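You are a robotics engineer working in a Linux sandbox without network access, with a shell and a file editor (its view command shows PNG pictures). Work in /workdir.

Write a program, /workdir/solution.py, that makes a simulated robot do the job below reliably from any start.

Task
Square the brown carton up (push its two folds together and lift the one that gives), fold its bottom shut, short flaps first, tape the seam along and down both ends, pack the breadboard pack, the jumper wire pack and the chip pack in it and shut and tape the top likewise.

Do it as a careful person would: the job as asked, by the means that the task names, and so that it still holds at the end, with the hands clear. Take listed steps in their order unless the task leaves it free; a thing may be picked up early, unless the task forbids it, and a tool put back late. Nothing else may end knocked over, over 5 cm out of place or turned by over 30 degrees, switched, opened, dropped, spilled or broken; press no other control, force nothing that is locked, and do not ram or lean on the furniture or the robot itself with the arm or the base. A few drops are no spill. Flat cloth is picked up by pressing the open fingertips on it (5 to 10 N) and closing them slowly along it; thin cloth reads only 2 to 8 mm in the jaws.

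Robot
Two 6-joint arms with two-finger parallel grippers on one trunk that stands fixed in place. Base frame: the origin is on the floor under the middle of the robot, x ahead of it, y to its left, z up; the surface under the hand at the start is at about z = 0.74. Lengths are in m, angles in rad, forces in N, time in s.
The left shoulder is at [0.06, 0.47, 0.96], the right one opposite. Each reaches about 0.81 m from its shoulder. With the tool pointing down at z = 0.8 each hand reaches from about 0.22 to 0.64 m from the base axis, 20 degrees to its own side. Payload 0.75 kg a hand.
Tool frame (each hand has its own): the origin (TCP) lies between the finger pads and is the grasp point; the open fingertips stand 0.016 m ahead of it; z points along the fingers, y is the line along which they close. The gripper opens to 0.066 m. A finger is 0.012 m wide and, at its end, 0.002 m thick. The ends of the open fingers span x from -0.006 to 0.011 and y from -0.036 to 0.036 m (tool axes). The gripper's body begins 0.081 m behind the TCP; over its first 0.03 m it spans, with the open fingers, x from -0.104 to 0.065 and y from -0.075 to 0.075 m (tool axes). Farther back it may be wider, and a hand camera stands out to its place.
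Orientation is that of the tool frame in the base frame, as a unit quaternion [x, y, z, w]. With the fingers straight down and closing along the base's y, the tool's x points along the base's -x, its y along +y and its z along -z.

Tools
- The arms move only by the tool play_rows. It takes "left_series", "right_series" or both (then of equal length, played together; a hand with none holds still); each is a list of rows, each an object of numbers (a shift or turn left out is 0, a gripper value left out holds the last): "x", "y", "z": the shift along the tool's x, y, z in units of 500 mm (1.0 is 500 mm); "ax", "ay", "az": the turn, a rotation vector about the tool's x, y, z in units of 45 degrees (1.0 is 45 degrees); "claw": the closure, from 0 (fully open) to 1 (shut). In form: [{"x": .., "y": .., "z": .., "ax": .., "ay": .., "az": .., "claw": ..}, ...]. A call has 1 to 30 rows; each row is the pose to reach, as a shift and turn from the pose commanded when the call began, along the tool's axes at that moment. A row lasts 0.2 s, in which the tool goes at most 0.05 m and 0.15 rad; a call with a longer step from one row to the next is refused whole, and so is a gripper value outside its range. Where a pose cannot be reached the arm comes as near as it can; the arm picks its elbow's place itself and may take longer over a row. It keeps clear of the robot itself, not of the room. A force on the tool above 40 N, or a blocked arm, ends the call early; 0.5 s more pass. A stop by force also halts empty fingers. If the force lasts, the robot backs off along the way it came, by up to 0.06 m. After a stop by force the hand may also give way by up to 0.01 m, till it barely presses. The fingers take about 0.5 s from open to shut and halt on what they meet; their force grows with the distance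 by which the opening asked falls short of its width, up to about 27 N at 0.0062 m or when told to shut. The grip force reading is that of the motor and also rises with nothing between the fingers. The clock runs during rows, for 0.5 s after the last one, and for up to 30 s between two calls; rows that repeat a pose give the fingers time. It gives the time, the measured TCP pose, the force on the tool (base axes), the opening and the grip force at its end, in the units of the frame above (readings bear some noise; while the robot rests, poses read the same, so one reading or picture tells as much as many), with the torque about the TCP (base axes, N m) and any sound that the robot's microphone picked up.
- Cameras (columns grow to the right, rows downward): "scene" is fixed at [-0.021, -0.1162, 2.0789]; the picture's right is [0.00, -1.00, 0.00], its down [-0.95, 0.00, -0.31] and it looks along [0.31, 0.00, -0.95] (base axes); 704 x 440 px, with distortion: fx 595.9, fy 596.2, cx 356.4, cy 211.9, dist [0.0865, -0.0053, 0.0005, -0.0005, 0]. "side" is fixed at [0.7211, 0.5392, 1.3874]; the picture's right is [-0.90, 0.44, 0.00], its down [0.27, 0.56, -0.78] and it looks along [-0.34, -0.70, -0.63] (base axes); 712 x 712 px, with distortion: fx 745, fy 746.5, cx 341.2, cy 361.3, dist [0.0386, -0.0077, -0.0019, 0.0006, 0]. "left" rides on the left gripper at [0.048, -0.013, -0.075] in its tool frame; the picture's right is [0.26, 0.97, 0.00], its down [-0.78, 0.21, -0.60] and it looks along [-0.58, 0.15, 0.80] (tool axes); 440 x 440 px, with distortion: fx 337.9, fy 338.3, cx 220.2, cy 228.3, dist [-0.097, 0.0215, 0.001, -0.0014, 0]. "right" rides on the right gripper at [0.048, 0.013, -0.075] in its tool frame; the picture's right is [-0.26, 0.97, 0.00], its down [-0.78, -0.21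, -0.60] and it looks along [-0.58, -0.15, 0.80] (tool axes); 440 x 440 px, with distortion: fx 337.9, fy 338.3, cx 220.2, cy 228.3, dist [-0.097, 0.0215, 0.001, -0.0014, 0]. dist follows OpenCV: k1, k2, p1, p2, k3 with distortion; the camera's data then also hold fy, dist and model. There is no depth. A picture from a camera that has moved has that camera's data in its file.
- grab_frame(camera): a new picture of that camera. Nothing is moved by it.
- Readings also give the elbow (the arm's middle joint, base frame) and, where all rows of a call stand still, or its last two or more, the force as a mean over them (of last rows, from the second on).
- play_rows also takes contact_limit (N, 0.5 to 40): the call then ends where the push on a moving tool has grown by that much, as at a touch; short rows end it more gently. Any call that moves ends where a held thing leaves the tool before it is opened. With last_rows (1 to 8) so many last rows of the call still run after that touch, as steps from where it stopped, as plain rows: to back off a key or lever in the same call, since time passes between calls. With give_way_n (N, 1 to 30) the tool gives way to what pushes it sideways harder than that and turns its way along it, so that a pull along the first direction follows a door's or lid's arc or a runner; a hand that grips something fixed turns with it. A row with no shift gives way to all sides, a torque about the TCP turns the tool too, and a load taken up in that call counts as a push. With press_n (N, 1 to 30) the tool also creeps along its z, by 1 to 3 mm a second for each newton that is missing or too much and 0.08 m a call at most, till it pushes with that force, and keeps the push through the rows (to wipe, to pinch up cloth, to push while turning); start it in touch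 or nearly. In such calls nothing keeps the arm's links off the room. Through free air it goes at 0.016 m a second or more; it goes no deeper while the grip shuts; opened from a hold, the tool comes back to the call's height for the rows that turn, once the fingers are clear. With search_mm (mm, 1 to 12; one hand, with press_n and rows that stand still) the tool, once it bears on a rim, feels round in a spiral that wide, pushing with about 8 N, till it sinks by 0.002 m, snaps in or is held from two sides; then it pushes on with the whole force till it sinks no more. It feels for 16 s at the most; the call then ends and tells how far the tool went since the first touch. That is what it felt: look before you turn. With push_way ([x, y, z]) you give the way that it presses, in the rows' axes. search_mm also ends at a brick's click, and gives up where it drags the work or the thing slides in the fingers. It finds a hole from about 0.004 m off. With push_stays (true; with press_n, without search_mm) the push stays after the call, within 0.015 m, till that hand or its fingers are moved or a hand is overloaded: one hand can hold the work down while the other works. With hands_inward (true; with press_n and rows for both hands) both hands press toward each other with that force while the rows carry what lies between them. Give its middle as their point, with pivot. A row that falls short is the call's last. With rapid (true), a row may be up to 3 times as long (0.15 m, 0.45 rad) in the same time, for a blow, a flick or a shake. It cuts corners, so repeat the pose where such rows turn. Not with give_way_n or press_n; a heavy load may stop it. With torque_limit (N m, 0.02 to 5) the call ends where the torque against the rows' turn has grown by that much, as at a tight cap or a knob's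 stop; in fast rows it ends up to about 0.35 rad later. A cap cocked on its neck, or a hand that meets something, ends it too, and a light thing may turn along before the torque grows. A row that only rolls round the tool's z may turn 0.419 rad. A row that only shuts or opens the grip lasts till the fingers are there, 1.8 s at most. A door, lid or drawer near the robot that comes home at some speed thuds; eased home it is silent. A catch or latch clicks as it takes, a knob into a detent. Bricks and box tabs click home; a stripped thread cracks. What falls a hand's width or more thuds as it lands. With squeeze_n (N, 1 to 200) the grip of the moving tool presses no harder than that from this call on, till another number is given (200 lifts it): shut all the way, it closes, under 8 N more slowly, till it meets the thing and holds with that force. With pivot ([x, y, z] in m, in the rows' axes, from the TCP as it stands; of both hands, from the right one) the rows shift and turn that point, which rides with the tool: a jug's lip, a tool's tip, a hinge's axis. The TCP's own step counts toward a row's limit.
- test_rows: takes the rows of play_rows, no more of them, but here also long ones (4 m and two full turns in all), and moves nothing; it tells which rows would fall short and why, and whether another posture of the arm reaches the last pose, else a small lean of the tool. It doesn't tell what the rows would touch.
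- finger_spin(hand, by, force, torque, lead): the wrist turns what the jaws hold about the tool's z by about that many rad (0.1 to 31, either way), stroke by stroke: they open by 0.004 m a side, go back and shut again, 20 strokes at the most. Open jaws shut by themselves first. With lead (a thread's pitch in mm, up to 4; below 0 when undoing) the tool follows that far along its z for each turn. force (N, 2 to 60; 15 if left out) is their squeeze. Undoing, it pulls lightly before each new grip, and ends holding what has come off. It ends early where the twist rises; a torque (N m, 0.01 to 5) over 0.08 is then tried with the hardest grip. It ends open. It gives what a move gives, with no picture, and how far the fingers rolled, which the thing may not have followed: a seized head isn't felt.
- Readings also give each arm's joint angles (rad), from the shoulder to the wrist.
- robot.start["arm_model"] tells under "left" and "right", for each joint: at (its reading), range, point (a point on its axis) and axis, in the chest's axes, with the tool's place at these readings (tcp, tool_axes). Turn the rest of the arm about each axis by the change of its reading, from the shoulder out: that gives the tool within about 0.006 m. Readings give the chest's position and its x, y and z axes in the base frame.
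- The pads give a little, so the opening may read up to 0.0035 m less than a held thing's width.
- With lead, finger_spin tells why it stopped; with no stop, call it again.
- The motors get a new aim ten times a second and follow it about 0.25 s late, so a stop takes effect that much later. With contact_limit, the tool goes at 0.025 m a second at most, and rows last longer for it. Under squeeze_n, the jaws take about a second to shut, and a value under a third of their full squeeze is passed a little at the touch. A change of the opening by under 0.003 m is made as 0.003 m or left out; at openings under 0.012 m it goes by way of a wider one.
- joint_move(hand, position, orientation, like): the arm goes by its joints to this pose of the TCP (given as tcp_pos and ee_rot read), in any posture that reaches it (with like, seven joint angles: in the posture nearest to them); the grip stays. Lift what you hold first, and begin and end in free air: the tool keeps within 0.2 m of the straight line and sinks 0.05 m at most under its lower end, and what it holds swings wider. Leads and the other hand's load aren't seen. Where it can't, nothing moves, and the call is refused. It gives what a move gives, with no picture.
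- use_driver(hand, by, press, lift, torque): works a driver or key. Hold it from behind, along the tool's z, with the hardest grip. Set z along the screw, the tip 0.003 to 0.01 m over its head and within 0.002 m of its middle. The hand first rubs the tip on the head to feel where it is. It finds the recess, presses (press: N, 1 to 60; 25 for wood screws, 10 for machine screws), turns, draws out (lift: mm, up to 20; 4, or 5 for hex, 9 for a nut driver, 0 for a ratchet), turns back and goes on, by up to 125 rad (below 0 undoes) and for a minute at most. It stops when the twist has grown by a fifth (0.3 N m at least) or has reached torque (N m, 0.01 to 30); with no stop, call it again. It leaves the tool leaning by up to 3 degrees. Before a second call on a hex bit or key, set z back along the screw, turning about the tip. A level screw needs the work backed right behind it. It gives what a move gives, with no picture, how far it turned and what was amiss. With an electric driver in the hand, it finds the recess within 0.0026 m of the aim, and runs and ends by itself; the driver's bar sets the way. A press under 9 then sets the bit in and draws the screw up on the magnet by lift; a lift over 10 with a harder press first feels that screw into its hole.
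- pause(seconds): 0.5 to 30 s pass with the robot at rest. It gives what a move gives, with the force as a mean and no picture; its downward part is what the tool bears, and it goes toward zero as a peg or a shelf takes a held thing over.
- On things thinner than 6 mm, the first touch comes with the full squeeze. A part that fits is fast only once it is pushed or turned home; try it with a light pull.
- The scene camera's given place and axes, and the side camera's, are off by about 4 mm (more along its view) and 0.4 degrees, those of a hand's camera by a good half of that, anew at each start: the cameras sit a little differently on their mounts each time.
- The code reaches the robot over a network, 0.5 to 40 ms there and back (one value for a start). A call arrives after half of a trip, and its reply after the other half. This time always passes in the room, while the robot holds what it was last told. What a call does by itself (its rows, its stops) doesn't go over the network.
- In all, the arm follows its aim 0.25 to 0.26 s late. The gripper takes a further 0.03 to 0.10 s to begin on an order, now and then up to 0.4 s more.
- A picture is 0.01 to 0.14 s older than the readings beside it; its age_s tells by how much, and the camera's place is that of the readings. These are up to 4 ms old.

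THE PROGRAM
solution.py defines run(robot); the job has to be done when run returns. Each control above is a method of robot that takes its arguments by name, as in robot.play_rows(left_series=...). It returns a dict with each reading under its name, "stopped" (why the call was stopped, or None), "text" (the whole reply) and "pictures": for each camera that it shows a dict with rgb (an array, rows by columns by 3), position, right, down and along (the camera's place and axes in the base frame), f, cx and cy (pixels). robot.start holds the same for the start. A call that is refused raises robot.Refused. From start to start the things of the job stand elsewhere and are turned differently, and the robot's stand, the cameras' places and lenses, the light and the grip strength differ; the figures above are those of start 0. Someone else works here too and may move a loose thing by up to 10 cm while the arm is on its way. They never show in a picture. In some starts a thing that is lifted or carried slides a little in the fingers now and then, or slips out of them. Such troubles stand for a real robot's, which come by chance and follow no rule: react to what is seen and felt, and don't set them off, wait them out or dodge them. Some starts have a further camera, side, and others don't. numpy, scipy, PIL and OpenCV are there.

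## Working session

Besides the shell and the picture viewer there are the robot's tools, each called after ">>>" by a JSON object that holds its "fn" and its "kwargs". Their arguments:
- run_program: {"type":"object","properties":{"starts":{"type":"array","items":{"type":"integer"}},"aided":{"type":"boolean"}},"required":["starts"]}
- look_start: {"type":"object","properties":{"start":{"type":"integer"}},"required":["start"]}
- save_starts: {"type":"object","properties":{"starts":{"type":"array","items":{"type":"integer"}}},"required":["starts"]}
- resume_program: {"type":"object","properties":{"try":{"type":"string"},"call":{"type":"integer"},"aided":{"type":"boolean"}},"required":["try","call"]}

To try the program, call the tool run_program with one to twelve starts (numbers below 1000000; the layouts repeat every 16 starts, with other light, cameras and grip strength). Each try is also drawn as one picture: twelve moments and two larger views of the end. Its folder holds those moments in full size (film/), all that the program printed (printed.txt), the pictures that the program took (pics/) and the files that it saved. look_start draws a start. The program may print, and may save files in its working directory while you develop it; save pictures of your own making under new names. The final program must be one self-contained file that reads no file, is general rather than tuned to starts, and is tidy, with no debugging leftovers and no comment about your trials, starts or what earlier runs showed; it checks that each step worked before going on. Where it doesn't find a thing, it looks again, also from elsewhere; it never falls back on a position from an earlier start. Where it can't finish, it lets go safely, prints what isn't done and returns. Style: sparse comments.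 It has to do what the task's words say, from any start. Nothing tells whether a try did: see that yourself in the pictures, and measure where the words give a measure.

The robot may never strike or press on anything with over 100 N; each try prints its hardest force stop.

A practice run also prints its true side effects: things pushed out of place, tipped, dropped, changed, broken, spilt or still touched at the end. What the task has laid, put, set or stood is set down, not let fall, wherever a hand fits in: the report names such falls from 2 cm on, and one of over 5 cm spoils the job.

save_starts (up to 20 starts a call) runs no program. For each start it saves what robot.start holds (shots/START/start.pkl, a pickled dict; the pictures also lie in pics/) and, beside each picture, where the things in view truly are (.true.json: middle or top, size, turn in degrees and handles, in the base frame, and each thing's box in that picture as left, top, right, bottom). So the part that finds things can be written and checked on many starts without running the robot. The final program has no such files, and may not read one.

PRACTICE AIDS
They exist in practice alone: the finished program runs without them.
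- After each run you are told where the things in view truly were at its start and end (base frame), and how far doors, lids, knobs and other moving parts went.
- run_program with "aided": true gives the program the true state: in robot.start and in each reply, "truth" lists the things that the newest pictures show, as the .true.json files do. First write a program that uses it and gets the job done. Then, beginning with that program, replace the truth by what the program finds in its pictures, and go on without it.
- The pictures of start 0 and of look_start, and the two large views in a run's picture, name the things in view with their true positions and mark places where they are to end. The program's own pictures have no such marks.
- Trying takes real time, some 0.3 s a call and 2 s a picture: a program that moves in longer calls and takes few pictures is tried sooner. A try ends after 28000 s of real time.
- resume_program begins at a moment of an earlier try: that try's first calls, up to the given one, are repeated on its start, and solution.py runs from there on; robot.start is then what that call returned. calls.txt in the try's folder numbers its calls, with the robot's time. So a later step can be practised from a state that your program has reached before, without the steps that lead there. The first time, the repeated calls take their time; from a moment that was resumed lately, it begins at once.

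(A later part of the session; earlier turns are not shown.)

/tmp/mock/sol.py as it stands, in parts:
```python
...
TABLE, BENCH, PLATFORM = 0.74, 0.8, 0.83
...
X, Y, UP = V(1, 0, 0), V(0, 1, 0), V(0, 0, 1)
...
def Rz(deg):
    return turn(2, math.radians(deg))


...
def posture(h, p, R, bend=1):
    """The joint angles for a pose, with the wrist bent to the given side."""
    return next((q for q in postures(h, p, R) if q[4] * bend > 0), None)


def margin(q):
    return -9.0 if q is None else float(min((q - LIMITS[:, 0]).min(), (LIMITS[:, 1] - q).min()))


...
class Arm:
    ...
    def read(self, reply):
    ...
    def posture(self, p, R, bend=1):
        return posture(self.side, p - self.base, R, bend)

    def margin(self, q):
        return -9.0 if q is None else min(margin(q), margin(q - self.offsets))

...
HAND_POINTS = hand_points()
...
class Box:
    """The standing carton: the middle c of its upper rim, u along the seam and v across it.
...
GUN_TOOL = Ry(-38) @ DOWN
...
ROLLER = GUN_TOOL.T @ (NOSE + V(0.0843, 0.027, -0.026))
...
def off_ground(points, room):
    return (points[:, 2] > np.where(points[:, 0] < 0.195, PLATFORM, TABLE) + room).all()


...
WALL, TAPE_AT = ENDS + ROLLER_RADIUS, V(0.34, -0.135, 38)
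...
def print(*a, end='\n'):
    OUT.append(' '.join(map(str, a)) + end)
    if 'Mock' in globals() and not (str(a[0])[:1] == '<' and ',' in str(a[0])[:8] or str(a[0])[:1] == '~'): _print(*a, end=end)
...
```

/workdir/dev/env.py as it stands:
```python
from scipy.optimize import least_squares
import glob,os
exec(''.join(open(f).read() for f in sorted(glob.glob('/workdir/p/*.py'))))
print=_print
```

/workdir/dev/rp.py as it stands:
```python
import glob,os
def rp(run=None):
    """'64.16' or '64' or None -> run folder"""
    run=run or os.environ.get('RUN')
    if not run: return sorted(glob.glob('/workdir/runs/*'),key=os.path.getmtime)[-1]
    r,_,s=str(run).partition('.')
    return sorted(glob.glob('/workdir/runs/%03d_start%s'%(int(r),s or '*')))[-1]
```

```bash
cd /workdir && grep -n "== " runs/088_start54/dev.txt | head -20; cat runs/088_start54/printed.txt | head -40
```

```text
1:== cal 0
3:== park 47
13:== square 131
18:== stand 195
21:== short 222
24:== close 241
58:== flip 354
63:== load 409
75:== short2 518
78:== close2 537
NOTE@91 left hand out of reach, approached as far as the arm can: row 4 (row 4: the arm would meet the robot's body; short by 0.006 m and 0.0 rad)
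!!@91 a move was stopped: out of reach [('set_aside', 1020), ('drag', 896)]
!!@704 a move was stopped: stopped in row 29 (right hand): the held thing lef [('seal', 1794), ('end_strip', 1690), ('return_gun', 1520), ('swing', 38
!!@740 a move was stopped: stopped in row 12 (right hand): the held thing lef [('start_strip', 1662), ('take_gun', 1510), ('swing', 387)]
!!@958 a move was stopped: stopped in row 5 (right hand): the held thing left [('start_strip', 1662), ('take_gun', 1510), ('swing', 387)]
NOTE@959 right hand out of reach, approached as far as the arm can: row 2 (row 2: the arm can't take that pose from this posture; short by 0.009 m an
!!@1106 a move was stopped: stopped in row 11 (right hand): the held thing lef [('seal', 1794), ('end_strip', 1690), ('return_gun', 1521), ('swing', 3
NOTE@1130 left hand out of reach, approached as far as the arm can: row 5 (row 5: the arm would meet the robot's body; short by 0.026 m and 0.0 rad)
```

```bash
cd /workdir && sed -n '24,57p' runs/088_start54/dev.txt | cut -c1-150; echo ......; sed -n '78,125p' runs/088_start54/dev.txt | cut -c1-150
```

```text
== close 241
    90,90,90,90:582 37,80,35,80:676 37,75,-0,75:891 1,77,-0,70:1305 n334 1.00
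[bottom] 346,-133 y35 s93 90,90,90,90 T.............. err -2,1,0 <@279> bbf=90 btf=5 fbf=90 lbf=90 lw=87 rbf=90 | 287,-172,861 y-55 t90 
<gun@282> ('531,-403', 'y23 s1') true 502,-425,769 y23 t0 err -0,-3
roller 2,0,-1
<-141,-47,-52@299> ro 4,-137,-35 sl 0,0,-0 e 3,4,13 P -1,0,3 w20 | 2,-2,-1 35
<-124,-47,-52@300> ro 0,-121,-43 sl -1,0,-1 e 1,2,4 P -2,4,6 w20 | 2,-2,-1 35
~<-120,-47,-52@301> ro -0,-118,-46 sl -1,0,0 e 1,3,4 P -2,7,5 w20 | 2,-2,-1 35
<-117,-46,-52@302> ro -2,-118,-53 sl -1,-0,3 e 0,3,3 P -2,8,5 w24 | 2,-2,-1 35
<-114,-34,-52@303> ro 0,-119,-53 sl -1,-1,6 e 1,6,-2 P -0,4,7 w36 | 2,-2,-1 35
<-108,-20,-52@304> ro -5,-118,-29 sl -4,-3,8 e -1,4,-2 P -1,4,6 w39 | 2,-2,-1 35
~<-108,-6,-52@305> ro -9,-120,-16 sl -6,-5,10 e 0,7,-0 P -1,5,7 w47 | 2,-2,-1 35
<-116,24,-28@306> ro 17,-116,43 sl -1,2,2 e -0,5,1 P -1,1,7 w24 | 2,-2,-1 35
<-90,22,19@308> ro 7,-93,18 sl -1,2,1 e 1,0,-1 P -1,-0,3 w20 | 2,-2,-1 35
~<-90,12,18@309> ro 6,-92,13 sl 0,1,2 e 3,3,3 P -2,-1,-8 w20 | 2,-2,-1 35
~<-45,12,14@310> ro 1,-61,11 sl 0,-0,2 e 2,-8,3 P 2,3,-7 w20 | 2,-2,-1 35
~~<30,12,12@316> ro -3,18,12 sl -1,-1,2 e 2,-4,3 P 1,2,-7 w20 | 1,-1,-1 35
~<96,12,14@317> ro -0,83,12 sl -2,-1,2 e 2,-5,2 P 1,3,-8 w24 | 1,-1,-1 35
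~<120,16,50@318> ro -4,126,10 sl -0,-0,-0 e -5,6,-6 P 3,4,6 w17 | 1,-1,-1 35
<126,0,82@319> ro -2,123,-2 sl -1,-0,-0 e -2,-2,2 P 4,6,5 w17 | 1,-1,-1 35
<124,-9,82@320> ro -0,122,-11 sl -0,-0,-0 e 0,-2,3 P 2,4,3 w17 | 1,-1,-1 35
~<120,-9,82@321> ro -2,115,-22 sl 2,-2,-3 e 2,-9,0 P 1,1,3 w24 | 1,-1,-1 35
<111,-10,82@322> ro -7,115,-36 sl 4,-4,-8 e 1,-7,-2 P -5,-12,5 w39 | 1,-1,-1 35
<108,-21,82@323> ro -6,116,-38 sl 6,-7,-10 e 0,-7,-4 P -2,-6,6 w43 | 1,-1,-1 35
<108,-34,82@324> ro -6,117,-39 sl 6,-8,-10 e 1,-9,6 P 1,-1,4 w43 | 1,-1,-1 35
~<108,-47,82@325> ro -8,116,-58 sl 6,-8,-10 e -1,-9,-2 P -3,-11,6 w43 | 1,-1,-1 35
<130,-38,66@326> ro -9,152,-49 sl 6,-8,-10 e -2,-1,-6 P -3,-5,5 w43 | 1,-1,-1 35
<144,-20,54@327> ro -8,171,-22 sl 5,-7,-10 e -2,-2,-3 P -4,-7,3 w43 | 1,-1,-1 35
snap<144,20,36@328> ro 4,178,29 sl 2,-3,-9 e 0,3,-0 P -4,-6,3 w43 | 1,-1,-1 35
<144,70,15@329> ro 9,176,93 sl 1,-1,-9 e 0,2,3 P -3,-4,2 w39 | 1,-1,-1 35
<-40,100,15@330> ro 7,-16,119 sl -1,-0,-7 e 0,-0,3 P -3,-1,2 w36 | 1,-1,-1 35
    91,90,90,90:1240 35,83,42,82:1368 35,81,-3,83:1884 3,80,-0,70:2129 n584 0.98
[bottom] 345,-135 y35 s94 91,90,90,90 T############## err -0,-1,-0 <@350> bbf=90 fbf=90 lbf=90 lw=87 rbf=90 | 285,-173,861 y-55 t90 
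<gun@353> ('540,-405', 'y20 s1') true 509,-425,769 y20 t0 err 0,-3
......
== close2 537
    90,90,90,90:561 26,80,38,80:677 26,75,-0,75:932 1,70,-0,70:1104 n332 1.00
[top] 339,-139 y37 s89 90,90,90,90 T.............. err -1,1,0 <@579> bbf=90 btf=90 fbf=90 ftf=90 lbf=90 ltf=90 lw=88 rbf=90 rtf=90 | 396,-94,792 y-53 
<gun@582> ('540,-404', 'y20 s1') true 509,-425,769 y20 t0 err 1,-3
roller 1,-0,-0
<-141,-47,-52@596> ro 7,-137,-34 sl -0,-0,-0 e 5,4,14 P -0,-0,3 w20 | 1,-1,0 37
<-124,-47,-52@597> ro 4,-122,-48 sl 1,0,0 e 1,3,1 P -2,3,6 w20 | 1,-1,0 37
~<-120,-47,-52@598> ro -0,-117,-50 sl -1,-1,1 e 0,4,2 P -3,7,6 w20 | 1,-1,0 37
snap~<-116,-46,-52@599> ro -4,-117,-55 sl -2,-2,3 e 0,4,3 P -1,7,5 w28 | 1,-1,0 37
<-112,-34,-52@600> ro -2,-117,-49 sl -3,-2,6 e -1,5,-3 P 1,2,6 w36 | 1,-1,0 37
<-108,-20,-52@601> ro 1,-117,-28 sl -3,-3,8 e -0,4,0 P -0,3,7 w39 | 1,-1,0 37
snap~<-108,-6,-52@602> ro -1,-116,-13 sl -4,-3,9 e -1,7,-1 P -0,5,7 w43 | 1,-1,0 37
<-116,24,-28@603> ro 22,-118,39 sl -1,2,2 e 0,2,-1 P -2,3,4 w24 | 1,-1,0 37
<-90,22,19@605> ro 10,-97,15 sl 0,2,1 e 1,-2,-2 P -0,1,2 w20 | 1,-1,0 37
~<-90,12,18@606> ro 12,-99,12 sl -1,1,2 e 6,-1,4 P -0,-1,-11 w24 | 1,-1,0 37
~<-45,12,14@607> ro 5,-64,12 sl -3,-0,4 e 2,-8,3 P 1,2,-8 w28 | 1,-1,0 37
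~~<30,12,12@613> ro 7,22,12 sl -2,-0,4 e 2,-4,3 P 1,2,-8 w28 | 1,-1,0 37
~~<96,12,14@614> ro 11,87,12 sl -2,-0,4 e 2,-3,3 P 3,3,-10 w28 | 1,-1,0 37
<120,16,50@615> ro 8,124,16 sl 1,1,1 e -7,9,-7 P 3,4,5 w20 | 1,-1,0 37
<126,0,82@616> ro 7,117,-10 sl 0,-0,-2 e -1,-4,2 P 3,6,3 w20 | 1,-1,0 37
<124,-9,82@617> ro 9,116,-18 sl 1,-0,-2 e -0,-2,1 P 0,0,4 w20 | 1,-1,0 37
<120,-9,82@618> ro 1,118,-39 sl 3,-3,-7 e 1,-7,-1 P -1,-6,6 w39 | 1,-1,0 37
<114,-10,82@619> ro 0,118,-37 sl 7,-8,-12 e 2,-10,-4 P -2,-7,7 w55 | 1,-1,0 37
<108,-21,82@620> ro 1,118,-37 sl 6,-8,-13 e -1,-9,1 P -3,-9,6 w55 | 1,-1,0 37
<108,-34,82@621> ro 2,119,-49 sl 7,-9,-13 e -0,-11,2 P -3,-9,6 w55 | 1,-1,0 37
<108,-47,82@622> ro 5,119,-65 sl 7,-8,-13 e 1,-13,-1 P -3,-9,5 w55 | 1,-1,0 37
<130,-38,66@623> ro 4,154,-53 sl 7,-8,-13 e 1,-1,0 P 3,5,3 w55 | 1,-1,0 37
<144,-20,54@624> ro 0,176,-38 sl 7,-8,-13 e -1,-1,-7 P -3,-6,5 w55 | 1,-1,0 37
<144,20,36@625> ro 9,183,21 sl 5,-4,-12 e -0,2,-1 P -4,-6,4 w55 | 1,-1,0 37
snap<144,70,15@626> ro 17,174,86 sl -1,0,-8 e 1,2,3 P -4,-4,3 w39 | 1,-1,0 37
<-40,100,15@627> ro 10,-16,112 sl 0,-0,-7 e -2,-0,5 P -3,-2,2 w36 | 1,-1,0 37
    90,90,90,90:1529 17,80,43,80:1761 20,75,-4,75:2164 5,70,-0,75:2345 n631 0.94
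[top] 340,-139 y36 s90 90,90,90,90 T###########... err -0,1,-1 <@651> bbf=90 btf=90 ftf=90 ltf=90 lw=88 rtf=90 | 396,-94,792 y-53 t90 
<gun@659> ('556,-407', 'y17 s1') true 524,-426,769 y17 t0 err -0,-3
roller 3,-0,-8
<-141,-47,-52@672> ro 16,-138,-34 sl -0,2,-0 e 4,5,13 P -1,0,3 w17 | -0,-1,0 37
<-124,-47,-52@673> ro 12,-122,-48 sl -0,1,-0 e 1,3,-1 P -2,3,7 w17 | -0,-1,0 37
~<-120,-47,-52@674> ro 13,-116,-48 sl 0,2,0 e -0,6,0 P -2,5,6 w20 | -0,1,0 36
<-114,-46,-52@675> ro 11,-116,-49 sl 0,2,2 e -1,3,4 P -2,7,5 w20 | -0,1,0 36
<-112,-34,-52@676> ro 10,-116,-50 sl -1,1,4 e 1,4,-2 P -1,6,6 w28 | -0,1,0 36
<-108,-20,-52@677> ro 8,-116,-33 sl -2,-0,7 e -0,5,-1 P 0,3,7 w36 | -0,1,0 36
<-108,-6,-52@678> ro 11,-115,-9 sl -2,-0,7 e -1,6,-0 P -0,4,6 w36 | -0,1,0 36
<-116,24,-28@679> ro 25,-118,37 sl -1,3,1 e 3,2,-0 P -3,2,5 w20 | -0,1,0 36
<-90,22,19@681> ro 17,-94,19 sl -0,3,1 e 2,-2,-1 P -0,1,3 w20 | -0,1,0 36
<-90,12,18@682> ro 19,-92,13 sl 0,3,1 e 2,1,2 P -2,-1,-9 w20 | -0,1,0 36
<-45,12,14@683> ro 20,-58,13 sl 2,3,2 e 2,-8,2 P -0,2,-6 w20 | -0,1,0 36
snap<30,12,12@689> ro 20,20,13 sl 0,3,2 e 4,-3,2 P 0,3,-9 w20 | -0,1,0 36
~<96,12,14@690> ro 4,75,12 sl -3,-0,8 e -3,4,-3 P 0,2,-5 w39 | -0,1,0 36
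```

```bash
cd /workdir && cat p/a_geo.py p/n_flaps.py
```

```text
import copy
import math
from contextlib import suppress
from functools import partial
from itertools import product

import cv2
import numpy as np
from scipy import ndimage
from scipy.spatial import KDTree
from scipy.spatial.transform import Rotation as Rot

HANDS = ("left", "right")
SIDE = {"left": 1.0, "right": -1.0}
TABLE, BENCH, PLATFORM = 0.74, 0.8, 0.83
DOWN = np.diag([-1.0, 1.0, -1.0])


def V(*a):
    return np.array(a, float)


X, Y, UP = V(1, 0, 0), V(0, 1, 0), V(0, 0, 1)


def unit(v):
    return np.asarray(v, float) / np.linalg.norm(v)


def rv(v):
    return Rot.from_rotvec(v).as_matrix()


def rlog(R):
    return Rot.from_matrix(R).as_rotvec()


def turn(axis, a):
    c, s = math.cos(a), math.sin(a)
    if axis == 0:
        return np.array([[1, 0, 0], [0, c, -s], [0, s, c]])
    if axis == 1:
        return np.array([[c, 0, s], [0, 1, 0], [-s, 0, c]])
    return np.array([[c, -s, 0], [s, c, 0], [0, 0, 1]])


def Rx(deg):
    return turn(0, math.radians(deg))


def Ry(deg):
    return turn(1, math.radians(deg))


def Rz(deg):
    return turn(2, math.radians(deg))


def cos(deg):
    return math.cos(math.radians(deg))


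def sin(deg):
    return math.sin(math.radians(deg))


def tan(deg):
    return math.tan(math.radians(deg))


def frame(z, y):
    z = unit(z)
    y = unit(y - z * np.dot(y, z))
    return np.column_stack([np.cross(y, z), y, z])


def leaning(h, tilt):
    """The hand points down and leans out to its own side."""
    return Rx(-SIDE[h] * tilt) @ DOWN


# Arm kinematics

SHOULDER = {"left": V(0.06, 0.47, 0.96), "right": V(0.06, -0.47, 0.96)}
UPPER, BENT, FORE, HAND, REACH = math.hypot(0.3, 0.06), math.atan2(0.06, 0.3), 0.3, 0.2, 0.599
LIMITS = np.array([[-3.05, 3.05], [-1.81, 1.22], [0.04, 3.1], [-3.05, 3.05], [-1.83, 2.19], [-3.05, 3.05]])
TOOL0 = np.array([[0, 0, 1.0], [0, 1, 0], [-1, 0, 0]])


def joints_of(reply, h):
    q, s = reply[h + "_joint angles"], -SIDE[h]
    return V(s * q[0], q[1], q[3], s * q[4], q[5], s * q[6])


def chain(h, q):
    """The joints' axes, points on them, and the tool's pose."""
    R1 = turn(2, q[0])
    elbow = SHOULDER[h] + R1 @ turn(1, q[1]) @ V(0.06, 0, 0.3)
    R3 = R1 @ turn(1, q[1] + q[2] - math.pi / 2)
    wrist = elbow + R3[:, 0] * FORE
    R4 = R3 @ turn(0, q[3])
    R = R4 @ turn(1, q[4]) @ turn(0, q[5]) @ TOOL0
    axes = np.array([UP, R1[:, 1], R1[:, 1], R3[:, 0], R4[:, 1], R[:, 2]])
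    points = np.array([SHOULDER[h], SHOULDER[h], elbow, wrist, wrist, wrist])
    return axes, points, wrist + R[:, 2] * HAND, R


def fk(h, q):
    return chain(h, q)[2:]


def postures(h, p, R):
    w = p - R[:, 2] * HAND - SHOULDER[h]
    r, d = math.hypot(w[0], w[1]), np.linalg.norm(w)
    if not 0.1 < d < UPPER + FORE - 1e-4:
        return []
    q1 = math.atan2(w[1], w[0])
    q2 = math.atan2(r, w[2]) - math.acos((UPPER ** 2 + d * d - FORE ** 2) / (2 * UPPER * d)) - BENT
    q3 = math.acos((d * d - UPPER ** 2 - FORE ** 2) / (2 * UPPER * FORE)) + BENT
    M = (turn(2, q1) @ turn(1, q2 + q3 - math.pi / 2)).T @ R @ TOOL0.T
    return [V(q1, q2, q3, math.atan2(s * M[1, 0], -s * M[2, 0]), s * math.acos(np.clip(M[0, 0], -1, 1)),
              math.atan2(s * M[0, 1], s * M[0, 2])) for s in (1, -1)]


def ik(h, p, R, near):
    return min(postures(h, p, R), key=lambda q: np.abs(q - near).sum(), default=None)


def posture(h, p, R, bend=1):
    """The joint angles for a pose, with the wrist bent to the given side."""
    return next((q for q in postures(h, p, R) if q[4] * bend > 0), None)


def margin(q):
    return -9.0 if q is None else float(min((q - LIMITS[:, 0]).min(), (LIMITS[:, 1] - q).min()))




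# Folding the flaps

class Folding(Turning):
    def fold_short(self, box):
        """Crease both short flaps far in, so that they stay down."""
        at = lambda h, r, angle: box.at(SIDE[h] * (LONG / 2 - r * sin(angle)), 0, r * cos(angle) - 0.005)
        for a in self.arm.values():
            a.use(V(0, 0, 0.012))
        self.swing({h: (at(h, 0.06, -35) + UP * 0.08, box.W @ leaning(h, 25), 1) for h in HANDS})
        self.unmoved(box)
        self.steer({h: (at(h, 0.06, -25),) for h in HANDS})
        self.steer({h: (at(h, 0.055, -10),) for h in HANDS})
        for angle in range(10, 141, 20):
            k = np.clip((angle - 50) / 70, 0, 1)
            self.steer({h: (at(h, 0.052 - 0.017 * k, angle - 4), box.W @ leaning(h, 25 - 5 * k)) for h in HANDS}, step=0.01)
            if angle < 90 and (self.right.push - self.left.push) @ box.u > 32:
                raise Trouble("the short flaps are jammed")
        self.go({h: (a.at + UP * 0.12 + SIDE[h] * box.u * 0.02, box.W @ leaning(h, 25)) for h, a in self.arm.items()})
        self.rest()

    @staticmethod
    def flap_grip(h, box, angle, back=0.0, out=0.0):
        """The right hand's pose at the right end of the far long flap, or the left's at the left end of the near one."""
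        u, v = -SIDE[h] * box.u, -SIDE[h] * box.v
        along, normal = UP * cos(angle) - v * sin(angle), v * cos(angle) + UP * sin(angle)
        tilt = 75 if h == "left" else 60
        R = frame(u * sin(tilt) - along * cos(tilt), -SIDE[h] * normal)
        return box.c + v * (SHORT + BOARD) / 2 - u * 0.077 + along * 0.051 + normal * out - R[:, 2] * back, R

    def pinch_flap(self, h, box, angle):
        self.arm[h].use(np.zeros(3))
        self.swing({h: (*self.flap_grip(h, box, angle, 0.07), 0)}, bend=-SIDE[h])
        if h == "right":
            self.unmoved(box)
        self.steer({h: self.flap_grip(h, box, angle)})
        self.steer({h: (None, None, 1)}, hold=4)
        if not 0.001 < self.arm[h].width < 0.006:
            raise Trouble("the flap is not in the fingers")

    def draw(self, found, box, angle):
        """With the far long flap in its fingers, the right hand draws the carton to `box`."""
        way = [found.toward(box, part) for part in (0.25, 0.5, 0.75, 1)]
        self.go({"right": [(p + UP * 0.002, R) for p, R in (self.flap_grip("right", step, angle) for step in way)]}, 0.01)
        self.steer({"right": self.flap_grip("right", box, angle)})
        return box

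    def pass_short(self, box):
        """The left hand keeps the short flaps down till the far long flap has come over them."""
        L, u, W = self.left, box.u, box.W
        L.use(V(0, -0.0345, 0.015))
        self.swing({"left": (box.at(0.073, 0, 0.13), W @ leaning("left", 32), 0)})
        self.steer({"left": [(box.at(0.003, 0, 0.076),), (box.at(-0.047, 0.015, 0.061),)], "right": ()})
        self.steer({"left": [(box.at(-0.047, 0.015, -0.003), W @ leaning("left", 25)), (box.at(-0.047, -0.004, -0.005),)]}, step=0.008)
        for angle in (20, 40):
            self.steer({"right": self.flap_grip("right", box, angle)}, step=0.012)
        self.go({"left": [(L.at + UP * 0.06 + u * 0.01, W @ leaning("left", 32)), (L.at + UP * 0.13 + u * 0.1,)]}, 0.015)

    def crease_near(self, box, leaning_in):
        """With the far flap in the right hand, the left creases the near one so that it stays leaning in."""
        self.pinch_flap("left", box, leaning_in)
        for angle in (25, 50, 72):
            self.steer({"left": self.flap_grip("left", box, angle)}, step=0.012)
        self.creased.add("near")
        self.go({"left": self.flap_grip("left", box, 42)}, 0.02)
        self.go({"left": (None, None, 0.5)}, hold=3)
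        self.go({"left": self.flap_grip("left", box, 42, 0.08)}, 0.02)

    def fold_long(self, box, goal):
        """The right hand folds the far long flap and the left the near one.
        The carton is drawn to `goal`, where the left hand goes on holding both."""
        L, found = self.left, dict(zip(("far", "near"), np.clip(box.flaps[::2], 0, 30)))
        self.creased &= {flap for flap, angle in found.items() if angle > 18}
        self.pinch_flap("right", box, 44 if "far" in self.creased else found["far"])
        if "far" not in self.creased:
            box = self.draw(box, Box(box.end, *FOLD_AT), 0)
            self.pass_short(box)
        self.steer({"right": [self.flap_grip("right", box, angle) for angle in (54, 70)]}, step=0.012)
        self.creased.add("far")
        if "near" not in self.creased:
            box = self.draw(box, Box(box.end, *NEAR_AT), 62)
            self.crease_near(box, found["near"])
        box = self.draw(box, goal, 70)
        near = lambda angle: box.at(0.04, 0.037 * sin(angle) - SHORT / 2 - BOARD * cos(angle), 0.001 + 0.037 * cos(angle) + BOARD * sin(angle))
        L.use(V(0.011, -0.0335, 0.016))
        self.swing({"left": (near(34) + UP * 0.06, box.W @ leaning("left", 42) @ Rz(90), 0)})
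        self.steer({"left": (near(34) + UP * 0.01,)})
        for angle in (50, 72):
            self.steer({"left": (near(angle),)}, brace={"left": -UP * (angle - 40) / 3}, step=0.008)
        self.go({"right": (*self.flap_grip("right", box, 70, 0, 0.004), 0.7)}, hold=3)
        self.go({"right": self.flap_grip("right", box, 70, 0.08, 0.006)}, 0.015)
        self.hold_down(near(90))
        self.rest(["right"])

    def hold_down(self, *pose):
        self.steer({"left": pose}, {"left": -UP * 16}, step=0.008, by_force=False)
        self.settle(["left"], 0.003, {"left": -UP * 22})
```

```bash
cd /workdir && cat p/m_job.py
```

```text
# Squaring the carton up and turning it

ENDS = LONG / 2 + BOARD
FLAT_AT = V(0.34, -0.045, TABLE)
TURN_AT, LOAD_AT = V(0.37, -0.08), V(0.34, 0.01, 0)
FOLD_AT, NEAR_AT = V(0.355, -0.1, 35), V(0.38, -0.11, 30)
RIM = {"bottom": 0.912, "top": 0.8425}
FOLDS = ((0, 0, 0, 0), (0, 70, 0, 70), (90, 90, 90, 90), (35, 80, 35, 80), (35, 75, 0, 75), (0, 0, 0, 70), (0, 70, 0, 0))


class Tube:
    """The carton lying on its front wall, whose middle is c."""
    end, flaps = "side", ()

    def __init__(self, x, y, yaw, shear=2.2):
        self.c, self.yaw, self.shear, self.W = V(x, y, TABLE), yaw, shear, Rz(yaw)

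    def model(self):
        return lying(*self.c[:2], self.yaw, self.shear)


class Box:
    """The standing carton: the middle c of its upper rim, u along the seam and v across it.
    Flap angles go far, right, near, left."""

    def __init__(self, end, x, y, yaw, shear=90, *flaps):
        self.end, self.c, self.yaw, self.shear, self.flaps = end, V(x, y, RIM[end]), yaw, shear, flaps or (0,) * 4
        self.W = Rz(yaw)
        self.v, self.u = self.W[:, 0], self.W[:, 1]

    def at(self, u, v, z):
        return self.c + self.W @ V(v, u, z)

    def holds(self, points, room=0.0):
        """Which points lie within its walls and under its rim."""
        v, u, z = ((points - self.c) @ self.W).T
        return (np.abs(v) < SHORT / 2 + room) & (np.abs(u) < LONG / 2 + room) & (z < room)

    def toward(self, other, part):
        x, y, _ = self.c + (other.c - self.c) * part
        return Box(self.end, x, y, self.yaw + (other.yaw - self.yaw) * part)

    def model(self):
        lower = (90 * (self.end == "top"),) * 4
        return {"card": carton(self.c - UP * HIGH / 2, self.W @ Ry(-90), self.shear, lower, self.flaps)}

    def tape_in(self, views):
        """Which pieces of the strip show: eight along the seam, then three down each end."""

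        def shows(view, spots, out):
            places = spots + self.v * np.add.outer((0, -0.045, 0.045), np.linspace(-0.006, 0.006, 5))[..., None, None]
            tint = ndimage.map_coordinates(view.tint[..., 1], view.pixels(places.reshape(-1, 3)).T[::-1], order=1)
            middle, *beside = tint.reshape(3, 5, -1).mean(1)
            return unit(view.p - spots[0]) @ out > 0.3 and middle.max() < min(-0.75, np.min(beside) - 0.2, 0.85 * middle.min())

        depths = [0.011], [0.028], np.arange(0.032, 0.047, 0.002)
        pieces = [([self.at(u, 0, 0.002)], UP) for u in np.linspace(-0.09, 0.09, 8)]
        pieces += [([self.at(side * ENDS, 0, -z) for z in piece], side * self.u) for side in (-1, 1) for piece in depths]
        return np.array([any(shows(view, *piece) for view in views) for piece in pieces])


class Turning(Packing):
    def examine(self, middle, yaw, ends, hands=HANDS):
        """The carton as it is. ends: which of its side, bottom and top may be up."""
        W = Rz(yaw)
        views = self.around(V(*middle, 0.88), W[:, 1], hands)
        seen = sightings(views, {"card": block(V(*middle, 0.84), W, 0.2)[None]}, 0.1)
        errors = lambda carton: misfit(views, seen, carton.model())
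        fits = []
        for x, y in V(*middle) + np.outer((0, -0.025, 0.02), (1, 0)):
            guesses = [(partial(Box, end), V(x, y, yaw, 88, *flaps), V(0.02, 0.02, 8, 5, 12, 12, 12, 12))
                       for end in ends if end != "side" for flaps in FOLDS]
            guesses += [(Tube, V(*V(x, y) + W[:2, 1] * cos(shear) * SHORT / 2, yaw, shear), V(0.02, 0.02, 8, 15))
                        for shear in (2, 30, 60, 84) if "side" in ends]
            fits += [kind(*solve(lambda x: errors(kind(*x)), start, doubt, (25, 12, 6, 3, 2, 1, 1))) for kind, start, doubt in guesses]
            if max((np.abs(errors(fit)) < 3).mean() for fit in fits) > 0.85:
                break
        if "top" in ends and "bottom" in ends:
            # Shut and upside down, it has the same outline as upright and open; the tape tells them apart.
            fits = [fit for fit in fits if fit.end == "bottom" and fit.tape_in(views).mean() > 0.5] or [fit for fit in fits if fit.end == "top"]
        card, other = ([(k, "card", view.ideal(np.argwhere((view.mask("card") | view.mask("roll")) == wanted)[::97, ::-1]))
                        for k, view in enumerate(views)] for wanted in (True, False))

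        def cost(fit):
            """Where the views don't tell, the flaps count as folded."""
            left_out, taken_in = misfit(views, card, fit.model()) > 3, misfit(views, other, fit.model()) < -3
            return np.minimum(np.abs(errors(fit)), 6).sum() + 6 * left_out.sum() + 3 * taken_in.sum() - 0.3 * sum(fit.flaps)

        carton = min(fits, key=cost); DBG(fits, cost, errors)
        if (np.abs(errors(carton)) < 3).sum() < 50 + 0.55 * len(errors(carton)):
            raise Trouble("the carton does not stand as it should")
        if carton.end != "side":
            carton.tape = carton.tape_in(views)
            if carton.tape[:8].all() and not carton.tape.all():
                carton.tape |= carton.tape_in(self.around(carton.at(0, 0, -0.03), carton.u, hands, ENDS))
        return carton

    def find_carton(self, ends):
        return self.examine(*self.search("carton", self.spot_card), ends)

    def place_flat(self):
        """Draw the flat carton to where both hands can work on it."""
        for _ in range(5):
            flat = Tube(*self.search("flat carton", self.spot_flat))
            if np.abs(flat.c - FLAT_AT).max() < 0.012 and abs(flat.yaw) < 3:
                return flat
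            grips = {"left": V(0, 0.06, 0.0085), "right": V(0, -0.16, 0.012)}
            far = {h: np.linalg.norm(flat.c + flat.W @ grip - SHOULDER[h]) for h, grip in grips.items()}
            if max(far.values()) > 0.725:
                grips = {min(far, key=far.get): V(0, -0.07, 0.012)}
            self.drag({h: (flat.c + flat.W @ grip, FLAT_AT + grip) for h, grip in grips.items()})
        raise Trouble("the flat carton does not slide")

    def pinch_folds(self, flat):
        L, R, O, W = self.left, self.right, flat.c, flat.W
        ey = W[:, 1]
        L.use(V(0, -0.002, 0.012))
        R.use(V(0, -0.033, 0.012))
        self.swing({"left": (O + 0.118 * ey + 0.07 * UP, W @ leaning("left", 34), 1),
                    "right": (O - 0.258 * ey + 0.07 * UP, W @ leaning("right", 33), 0)})
        self.unmoved(flat)
        self.steer({h: (a.at - 0.053 * UP,) for h, a in self.arm.items()})
        self.steer({h: () for h in HANDS})
        floor = self.feel(HANDS)
        if any(place is None for place in floor.values()):
            raise Trouble("the fingertips did not find the table")
        self.floor = {h: floor[h][2] for h in HANDS}
        for h, rise in (("left", 0.0025), ("right", 0.008)):
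            a = self.arm[h]
            a.at = V(*a.at[:2], floor[h][2] + rise)
        self.go({h: () for h in HANDS})
        for _ in range(2):
            self.steer({h: () for h in HANDS})
        for _ in range(5):
            self.steer({"left": (L.at - ey * 0.0038,), "right": (R.at + ey * 0.0034,)})
        for _ in range(15):
            if R.push @ ey > 7:
                break
            force = ey * max(R.push @ ey + 2.5, 1)
            self.steer({"left": (), "right": (R.at + ey * 0.001,)}, {"right": force}, {"left": -force})

    def pop(self, W):
        """Push the folds together and lift the right one till the carton gives."""
        L, R = self.left, self.right
        ey = W[:, 1]
        span, force = np.linalg.norm(R.pos - L.pos), 12.5
        L.at = V(*L.pos[:2], L.at[2])
        for _ in range(25):
            way = unit(L.at - R.pos)
            high = R.at[2] > self.floor["right"] + 0.069
            force += high
            rise = 0.007 * np.cross(W[:, 0], way) * (R.push @ way > 9 and not high)
            self.steer({"left": (), "right": (R.at + rise,)}, {"right": way * force}, {"left": -ey * max(R.push @ ey, 0)})
            if span - np.linalg.norm(R.pos - L.pos) > 0.008 or force > 19:
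                break
        R.relax()

    def square(self):
        flat = self.place_flat()
        L, R, W = self.left, self.right, flat.W
        ey = W[:, 1]
        self.pinch_folds(flat)
        hinge = V(*R.pos[:2], self.floor["right"] + 0.005) + ey * SHORT
        arc = lambda angle: hinge + SHORT * (UP * sin(angle) - ey * cos(angle))
        self.pop(W)
        for angle in (40, 50, 60, 70, 80, 88, 94):
            self.steer({"left": (), "right": (arc(angle), W @ leaning("right", min(33, 60 - 0.55 * angle)))},
                       brace={"right": unit(L.at - arc(angle)) * 5, "left": -ey * 4}, step=0.008)
        down = {"right": -UP * 12}
        R.rebase()
        self.steer({"right": (None, W @ leaning("right", -1))}, down, step=0.008, by_force=False)
        R.use(V(0, 0.033, 0.014))
        self.steer({"right": (None, W @ leaning("right", -9))}, down, step=0.008, by_force=False)
        L.relax()
        self.go({"left": (L.at + ey * 0.02 + UP * 0.01,)}, 0.01)
        self.go({"left": [(L.at + ey * 0.05 + UP * 0.05,), (L.at + ey * 0.12 + UP * 0.2,)]})
        top = R.at
        hinge = hinge + top - arc(94)
        for angle in (104, 114, 124, 133):
            self.steer({"right": (arc(angle),)}, {"right": -UP * min(12, 40 - angle / 4)}, step=0.008, by_force=False)
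        R.relax()
        self.go({"right": [(arc(angle) + UP * (133 - angle) / 2500,) for angle in range(123, 82, -10)]}, 0.012)
        self.go({"right": (R.at + UP * 0.08,)})
        self.rest()

    def clasp_pose(self, h, W, roll, tilt):
        inward = -SIDE[h] * Y
        z = inward * cos(tilt) - UP * sin(tilt)
        return W @ Ry(roll) @ frame(z, np.cross(z, -(UP * cos(tilt) + inward * sin(tilt))))

    def clasp(self, carton, c, roll, tilt):
        """Take the carton between the fingertips of both hands, by its end walls."""
        W, u = carton.W, carton.W[:, 1]
        for a in self.arm.values():
            a.use(V(0, 0, 0.014))
        self.swing({h: (c + SIDE[h] * u * (ENDS + 0.06) + UP * 0.12, self.clasp_pose(h, W, roll, tilt), 0.25) for h in HANDS})
        self.unmoved(carton)
        self.steer({h: (c + SIDE[h] * u * (ENDS + 0.03),) for h in HANDS}, step=0.03)
        self.steer({h: (c + SIDE[h] * u * (ENDS + 0.012),) for h in HANDS})
        self.steer({h: (c + SIDE[h] * u * ENDS,) for h in HANDS}, step=0.006)
        for force in (3, 5, 7):
            self.carry([(c, W, roll, tilt)], 0.006, force)

    def carry(self, way, step=0.02, force=7.0):
        """way: the poses of the point between the hands. The hands are aimed at the walls where they are."""
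        L, R = self.left, self.right
        u, onward = unit(L.at - R.at), way[-1][1][:, 1]
        wide = (L.pos - R.pos) @ u / 2 - ENDS
        if wide < -0.006:
            raise Trouble("the carton is not between the hands")
        shift = np.clip((L.lead + R.lead + 0.7 * (L.at - L.pos + R.at - R.pos)) @ u / 2, -0.015, 0.015)
        for h, a in self.arm.items():
            a.lead, a.yields = a.lead - u * (a.lead @ u), False
            a.at, keep = a.at + u * ((a.pos - a.at) @ u), a.at
            a.trim()
            a.at, a.press = keep, -SIDE[h] * onward * force
            a.lead = rv(np.cross(u, onward)) @ (a.lead + u * (shift + SIDE[h] * wide))
        self.go({h: [(c + SIDE[h] * W[:, 1] * ENDS, self.clasp_pose(h, W, roll, tilt)) for c, W, roll, tilt in way] for h in HANDS}, step)

    def unclasp(self):
        u = unit(self.left.at - self.right.at)
        for a in self.arm.values():
            a.relax()
        self.go({h: (a.at + SIDE[h] * u * 0.012,) for h, a in self.arm.items()}, 0.004)
        self.go({h: [(a.at + SIDE[h] * u * 0.025,), (a.at + SIDE[h] * u * 0.03 + UP * 0.12, rv(np.cross(UP, u) * -0.4 * SIDE[h]) @ a.R)] for h, a in self.arm.items()})
        self.rest()

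    def stand(self, tube):
        """Take up the lying tube and stand it on its top flaps."""
        W, level, aside = tube.W, np.eye(3), 0.028
        grip = tube.c + W @ V(-aside, -(SHORT / 2 + aside) / tan(tube.shear), BOARD + SHORT / 2 + aside)
        high, down = V(*TURN_AT, 0.935), V(*TURN_AT, RIM["bottom"] - HIGH / 2 + aside)
        self.clasp(tube, grip, 90, 0)
        self.carry([(grip + UP * 0.03, W, 90, 0)])
        self.carry([(high, level, 90, 0)])
        for roll in range(105, 181, 15):
            self.carry([(high, level, roll, (90 - roll) / 7.5)], 0.012)
        self.carry([(down + UP * 0.01, level, 180, -12)], 0.01)
        self.carry([(down - UP * 0.002, level, 180, -12)], 0.005)
        self.unclasp()

    def slide(self, box, goal):
        """Shift and turn the standing carton on the table."""
        self.clasp(box, box.at(0, 0, -0.035), 0, 58)
        for step in (box.toward(goal, part) for part in (0.25, 0.5, 0.75, 1)):
            self.carry([(step.at(0, 0, -0.034), step.W, 0, 58)], 0.012)
        self.unclasp()

    def flip(self, box):
        """Turn the carton over onto its taped bottom."""
        level, below = np.eye(3), 0.034
        grip, high = box.at(0, 0, -below), V(*TURN_AT, 0.915)
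        down = V(*TURN_AT, RIM["top"] - HIGH + below)
        self.clasp(box, grip, 195, -15)
        self.carry([(grip + UP * 0.02, box.W, 195, -15)])
        self.carry([(high, level, 195, -15)])
        for roll in range(180, 14, -15):
            self.carry([(high, level, roll, (105 - roll) / 6)], 0.012)
        self.carry([(V(*TURN_AT, 0.84), level, 15, 20)], 0.012)
        self.carry([(down + UP * 0.01, level, 15, 30)], 0.01)
        self.carry([(down - UP * 0.002, level, 15, 32)], 0.005)
        self.unclasp()
```

```bash
cd /workdir && cat mk; sed -n 1,30p dev/pv.py; grep -n "HAND_POINTS" p/*.py | head -3; cat > dev/lean.py <<'E'
import glob
src=''.join(open(f).read() for f in sorted(glob.glob('p/[a-q]*.py')))
exec(src)
def pose(box,u,z,lean,pitch=0,tilt=0):
    at, R = box.at(u, 0.01, z + 0.002), box.W @ np.column_stack([-UP, -Y, -X]) @ Rz(lean) @ GUN_TOOL
    q, points = posture('right',at - R @ ROLLER, R, -1), at + (HAND_POINTS - ROLLER) @ R.T
    return q, points
def best(box,z):
    for lean in range(90,40,-2):
        q,pts=pose(box,WALL,z,lean)
        why=[margin(q)>0.1, q is not None and q[2]>0.55, off_ground(pts,0.012)]
        if all(why): return lean,last
        last=''.join('mrp'[i] for i in range(3) if not why[i]) 
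    return 0,last
import builtins
last=''
def best(box,z):
    last='-'
    for lean in range(90,40,-2):
        q,pts=pose(box,WALL,z,lean)
        why=[margin(q)>0.1, q is not None and q[2]>0.55, off_ground(pts,0.012)]
        if all(why): return f'{lean}{last}'
        last=''.join('mrp'[i] for i in range(3) if not why[i]) 
    return '0'+last
if __name__=='__main__':
  for yaw in (20,28,38,46,55):
    print('yaw',yaw)
    for y in (-0.10,-0.135,-0.17,-0.21):
        print('  ',y,*[f"x{x}:"+'/'.join(best(Box('top',x,y,yaw),z) for z in (-0.009,-0.047)) for x in (0.32,0.34,0.36,0.38,0.40,0.43)])
E
python3 dev/lean.py
```

```text
#!/usr/bin/env python3
# mk EXPERIMENT.py [RUN MARK [AS]]: build a dev solution.py, optionally resuming at a mark of a run
import sys,glob,pickle,base64,zlib
a=sys.argv[1:]; res=None
if len(a)>1:
    exec(open('/workdir/dev/rp.py').read()); R=rp(a[1]); n,st=pickle.load(open(R+'/marks.pkl','rb'))[a[2]]
    res=(a[-1],n,base64.b64encode(zlib.compress(st)).decode()); print('resume',R.split('/')[-1],n)
s=''.join(open(f).read() for f in sorted(glob.glob('/workdir/p/*.py')))+f'RESUME={res!r}\n'+open(a[0]).read()
open('/workdir/solution.py','w').write(s)
# helpers to inspect logged pictures: exec this; R, L(og), J (state), views(cam)
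import pickle,sys,io
exec(open('/workdir/dev/env.py').read())
exec(open('/workdir/dev/rp.py').read())
def load(run=None):
    R=rp(run)
    L=pickle.load(open(R+'/log.pkl','rb')); M=pickle.load(open(R+'/marks.pkl','rb'))
    J=Job.__new__(Job); J.__dict__.update(_U(io.BytesIO(list(M.values())[-1][1])).load()); return L,J
def pics(L,J,cam,lo=0,hi=9999): return [(e[1],J.corrected(cam,View(e[4],J.cast.get(cam,0)),joints_of(e[3],cam) if cam in HANDS else None,J.errors.get(cam,np.zeros(6))),e[5]) for e in L if e[0]=='pic' and e[2]==cam and lo<=e[1]<=hi]
def show(v,model=None,kinds=(),ground='table'):
    im=np.clip(v.rgb[...,::-1],0,255).astype(np.uint8).copy()
    for k in kinds:
        o=v.outline(k,ground)
        for p in v.pixels(v.p+np.c_[o,np.ones(len(o))]@v.R.T): cv2.circle(im,tuple(map(int,p)),0,(255,0,255))
    for parts in (model or {}).values():
        for b in parts: cv2.polylines(im,[cv2.convexHull((v.pixels(b)*16).astype(np.int32))],True,(0,255,255),1,cv2.LINE_AA,4)
    return im
def save(ims,h=440): cv2.imwrite('/workdir/v/m.png',np.hstack([cv2.resize(i,(i.shape[1]*h//i.shape[0],h),interpolation=cv2.INTER_AREA) for i in ims]))
def view_at(a,n):
    L,J=load(a); M={int(k):v[1] for k,v in pickle.load(open(rp(a)+'/marks.pkl','rb')).items() if k.isdigit()}
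    e=[e for e in L if e[0]=='pic' and e[1]==n][0]; st=_U(io.BytesIO(M[max(k for k in M if k<n)])).load(); cam=e[2]
    J.__dict__.update(st)
    return J,J.corrected(cam,View(e[4],st['cast'].get(cam,0)),joints_of(e[3],cam) if cam in HANDS else None,J.errors[cam]),{t['name']:t for t in e[5]}
p/e_packs.py:15:HAND_POINTS = hand_points()
p/e_packs.py:65:        x, y, z = (points := p + HAND_POINTS @ R.T).T
p/o_tape.py:36:            q, points = R.posture(p, axes, bend), p + HAND_POINTS @ axes.T
yaw 20
   -0.1 x0.32:0mr/0mr x0.34:0mr/0mr x0.36:0mr/0mr x0.38:0mr/0mr x0.4:0mr/0mr x0.43:0mr/0mr
   -0.135 x0.32:46mr/48mr x0.34:46r/46r x0.36:44r/46r x0.38:44r/46mr x0.4:42r/44r x0.43:0r/44mr
   -0.17 x0.32:54m/56m x0.34:56m/58mr x0.36:56r/56m x0.38:56r/56m x0.4:56mr/56mr x0.43:54r/54mr
   -0.21 x0.32:60m/64m x0.34:64m/66mp x0.36:68m/66p x0.38:70m/66mp x0.4:70m/66m x0.43:68m/66m
yaw 28
   -0.1 x0.32:46r/48mr x0.34:46r/48mr x0.36:46r/48mr x0.38:46r/48mr x0.4:44r/46r x0.43:44r/46mr
   -0.135 x0.32:58r/58m x0.34:58r/58m x0.36:60mr/58m x0.38:58r/58m x0.4:58r/58m x0.43:58mr/58mr
   -0.17 x0.32:68m/66p x0.34:70m/66p x0.36:70m/66p x0.38:70m/66p x0.4:70m/66p x0.43:70m/66m
   -0.21 x0.32:72m/66p x0.34:76p/66p x0.36:76p/66p x0.38:76p/66p x0.4:76p/66p x0.43:76p/68p
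yaw 38
   -0.1 x0.32:64m/62m x0.34:66m/64m x0.36:66m/64m x0.38:66m/64m x0.4:68m/64m x0.43:68m/64m
   -0.135 x0.32:76mp/66p x0.34:76mp/66p x0.36:76p/66p x0.38:76p/66p x0.4:76p/66p x0.43:76p/66p
   -0.17 x0.32:76p/66p x0.34:76p/66p x0.36:76p/66p x0.38:76p/66p x0.4:76p/66p x0.43:76p/66p
   -0.21 x0.32:76p/66p x0.34:76p/66p x0.36:76p/66p x0.38:76p/66p x0.4:76p/66p x0.43:76p/66p
yaw 46
   -0.1 x0.32:76p/66p x0.34:76p/66p x0.36:76p/66p x0.38:76p/66p x0.4:76p/66p x0.43:76p/66p
   -0.135 x0.32:76p/66p x0.34:76p/66p x0.36:76p/66p x0.38:76p/66p x0.4:76p/66p x0.43:76p/66p
   -0.17 x0.32:76p/66p x0.34:76p/66p x0.36:76p/66p x0.38:76p/66p x0.4:76p/66p x0.43:76p/66p
   -0.21 x0.32:76p/66p x0.34:76p/66p x0.36:76p/66p x0.38:76p/66p x0.4:76p/66p x0.43:76p/66p
yaw 55
   -0.1 x0.32:76p/66p x0.34:76p/66p x0.36:76p/66p x0.38:76p/66p x0.4:76p/66p x0.43:76p/66p
   -0.135 x0.32:76p/66p x0.34:76p/66p x0.36:76p/66p x0.38:76p/66p x0.4:76p/66p x0.43:76p/66p
   -0.17 x0.32:76p/66p x0.34:76p/66p x0.36:76p/66p x0.38:76p/66p x0.4:76p/66p x0.43:76p/66p
   -0.21 x0.32:76p/66p x0.34:76p/66p x0.36:76p/66p x0.38:76p/66p x0.4:76p/66p x0.43:76p/66p
```

```bash
cd /workdir && sed -n 1,16p p/e_packs.py; cat >> dev/lean.py <<'E'
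  for x in (0.34,0.43):
   for lean in (66,74,82):
    q,pts=pose(Box('top',x,-0.135,38),WALL,-0.047,lean); i=np.argmin(pts[:,2]-np.where(pts[:,0]<0.195,PLATFORM,TABLE)); print(x,lean,pts[i].round(3),HAND_POINTS[i],q.round(2))
E
python3 dev/lean.py | tail -6
```

```text
# Handling the packs

def hand_points():
    """Points of the open hand, in tool axes: fingers, crossbar, housing, camera stalk and wrist."""
    boxes = [((0.002, s * (0.0345 + 0.15 * d), 0.016 - d), (0.017 + 0.6 * d, 0.003 + 0.3 * d, 0))
             for s in (1, -1) for d in np.arange(0, 0.07, 0.01)]
    boxes += [((0, 0, -0.093), (0.06, 0.15, 0.03)), ((-0.07, 0, -0.12), (0.076, 0.05, 0.043)),
              ((0.048, 0, -0.08), (0.034, 0.045, 0.018)), ((0, 0, -0.16), (0.07, 0.07, 0.1))]
    return np.vstack([V(*middle) + np.array(list(product(np.linspace(-0.5, 0.5, 2 + 5 * (size[2] > 0)), repeat=3))) * size
                      for middle, size in boxes])


HAND_POINTS = hand_points()
CARRY_HEIGHT, HOVER, HANDY = 0.89, V(0.02, 0, -0.075), V(0.46, 0.12)
0.34 66 [0.086 0.082 0.845] [-0.03  -0.075 -0.078] [ 1.7   0.98  1.01  1.84 -1.54  0.77]
0.34 74 [0.083 0.086 0.815] [-0.03  -0.075 -0.078] [ 1.72  1.13  0.85  1.78 -1.62  0.64]
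0.34 82 [0.082 0.086 0.785] [-0.03  -0.075 -0.078] [ 1.73  1.3   0.65  1.71 -1.68  0.5 ]
0.43 66 [0.176 0.082 0.845] [-0.03  -0.075 -0.078] [ 1.54  0.96  1.05  1.77 -1.4   0.75]
0.43 74 [0.173 0.086 0.815] [-0.03  -0.075 -0.078] [ 1.56  1.1   0.91  1.71 -1.47  0.65]
0.43 82 [0.172 0.086 0.785] [-0.03  -0.075 -0.078] [ 1.58  1.25  0.74  1.65 -1.54  0.53]
```

```bash
cd /workdir && cat dev/lat.py; for r in 087 088; do for d in runs/${r}_*; do echo $d | tail -c 8; sed -n '/== close2/,$p' $d/dev.txt | grep -E "^[a-z~]*<[0-9]+,-(34|47),82|^\[top.*T#" | sed -E 's/@[0-9]+//; s/\| -?[0-9].*//; s/^\[top.* T/ T/; s/ err.*//' | paste -sd' ' | cut -c1-600; done; done
```

```text
# lateral (v) and height error of the true roller against the true box along each strip
import re,glob,sys
for d in sorted(sum((glob.glob(f'/workdir/runs/{int(a):03d}_*') for a in sys.argv[1:]),[])):
    cur=None; st='b'; out=[]; cal=''
    for l in open(d+'/dev.txt'):
        if l.startswith('== close2'): st='T'
        if l.startswith('cal'): cal=l.split()[2]
        if 'roller ' in l: cur={'st':st}; out.append(cur); continue
        if cur is None: continue
        m=re.match(r'([~a-z]*)<(-?\d+),(-?\d+),(-?\d+)@(\d+)> ro (\S+) sl (\S+) e (\S+) P (\S+) w(\S+) \| (\S+)',l)
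        if m:
            u,z,lean=map(int,m.group(2,3,4)); ro=list(map(int,m.group(6).split(','))); b=list(map(int,m.group(11).split(',')))
            key=None
            if lean==-52 and z==-20: key='sw'
            if u==30: key='top'
            if lean==82 and z in(-9,-10) and u<122: key='l0'
            if lean==82 and z in(-20,-21): key='l1'
            if lean==82 and z in(-32,-34): key='l2'
            if lean==82 and z<-40: key='l3'
            if key: cur[key]=f"{ro[0]-b[0]:3d}/{ro[2]-z:3d}/w{m.group(10)}"; cur['b']=b[0]
        m=re.search(r' T([#.]{14}) ',l)
        if m: cur['T']=m.group(1)[8:]; cur=None
    for c in out:
        if 'l3' in c: print(d[-2:],c['st'],f"b{c['b']:3d}",*[c.get(k,'-') for k in ('sw','top','l0','l1','l2','l3','T')],cal)
start43
<116,-34,82> ro -41,117,-46 sl 2,-11,-3 e -1,-4,-0 P -2,-11,6 w22   T###########..# <116,-34,82> ro -20,119,-41 sl 1,-5,-1 e -1,-1,-0 P -2,-12,7 w18   T############.# <113,-34,82> ro -29,118,-42 sl 2,-7,-1 e -1,-2,0 P -3,-11,6 w22   T############.# <110,-34,82> ro -32,117,-41 sl 2,-9,-2 e -1,-2,-1 P -3,-12,5 w22   T############.# <114,-34,82> ro -22,117,-41 sl -0,-5,-1 e -1,-1,-0 P -3,-11,5 w18   T############.#
start44
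~<113,-34,82> ro -6,117,-40 sl 2,-3,-5 e -0,-3,1 P -4,-10,5 w28   T##############
start47
<116,-34,82> ro -15,117,-38 sl 1,-4,-1 e -1,-1,0 P -3,-12,5 w20   T##############
start48
<110,-34,82> ro -4,115,-37 sl 1,-1,-2 e -1,-0,-1 P -3,-11,5 w20   T##############
start49
<108,-34,82> ro -20,117,-41 sl 5,-9,-6 e 1,-5,0 P -3,-11,6 w34   T##############
start50
~<113,-34,82> ro -7,116,-41 sl 0,-3,-2 e -0,-1,-0 P -2,-10,5 w20   T##############
start51
<111,-34,82> ro 1,116,-48 sl 4,-7,-10 e -1,-7,1 P -2,-9,6 w44  ~<108,-47,82> ro 1,115,-53 sl 6,-9,-11 e 1,-9,-0 P -1,-8,6 w46  <111,-34,82> ro -5,117,-40 sl 2,-8,-4 e -2,-2,-0 P -3,-10,5 w24  ~<108,-47,82> ro -6,118,-51 sl 2,-10,-5 e -0,-5,-0 P -2,-10,5 w27   T##############
start52
~<112,-34,82> ro 0,115,-40 sl 1,-4,-2 e 0,-0,0 P -2,-11,5 w20  snap~<112,-47,82> ro 1,116,-56 sl 0,-4,-2 e 0,-1,-1 P -3,-11,5 w20   T##############
start53
<115,-34,82> ro 7,118,-39 sl 1,-1,-1 e -2,-0,1 P -3,-10,6 w19  ~snap~<115,-47,82> ro 9,118,-53 sl 1,-1,-2 e 1,-2,-0 P -3,-12,6 w21   T##############
start54
<108,-34,82> ro 2,119,-49 sl 7,-9,-13 e -0,-11,2 P -3,-9,6 w55  <108,-47,82> ro 5,119,-65 sl 7,-8,-13 e 1,-13,-1 P -3,-9,5 w55   T###########... <108,-34,82> ro 10,120,-41 sl 5,-5,-9 e -0,-9,0 P -4,-8,6 w43  <108,-47,82> ro 13,120,-53 sl 5,-5,-10 e 1,-12,-2 P -3,-8,5 w43   T#############. <108,-34,82> ro -7,118,-42 sl 6,-9,-10 e 1,-12,-1 P -2,-8,6 w47  <108,-47,82> ro -5,119,-50 sl 6,-9,-10 e 2,-13,1 P -3,-8,5 w47   T#############. <108,-34,82> ro -0,63,16 sl -5,-5,8 e 2,-30,21 P -3,-5,1 w24  ~<108,-47,82> ro -1,54,16 sl -6,-6,11 e 3,-33,22 P -4,-6,0 w39   T#############.  T#############.
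start55
~<108,-34,82> ro 6,115,-44 sl 3,-5,-7 e 1,-5,-0 P -3,-10,6 w32  <108,-47,82> ro 8,116,-52 sl 3,-5,-7 e 0,-7,0 P -3,-10,5 w32   T##############
start56
<112,-34,82> ro 9,113,-36 sl -0,-0,-2 e -0,-0,1 P -3,-11,5 w19  ~snap~<111,-47,82> ro 10,114,-52 sl 0,-0,-2 e -1,-1,-0 P -2,-11,6 w19   T##############
```

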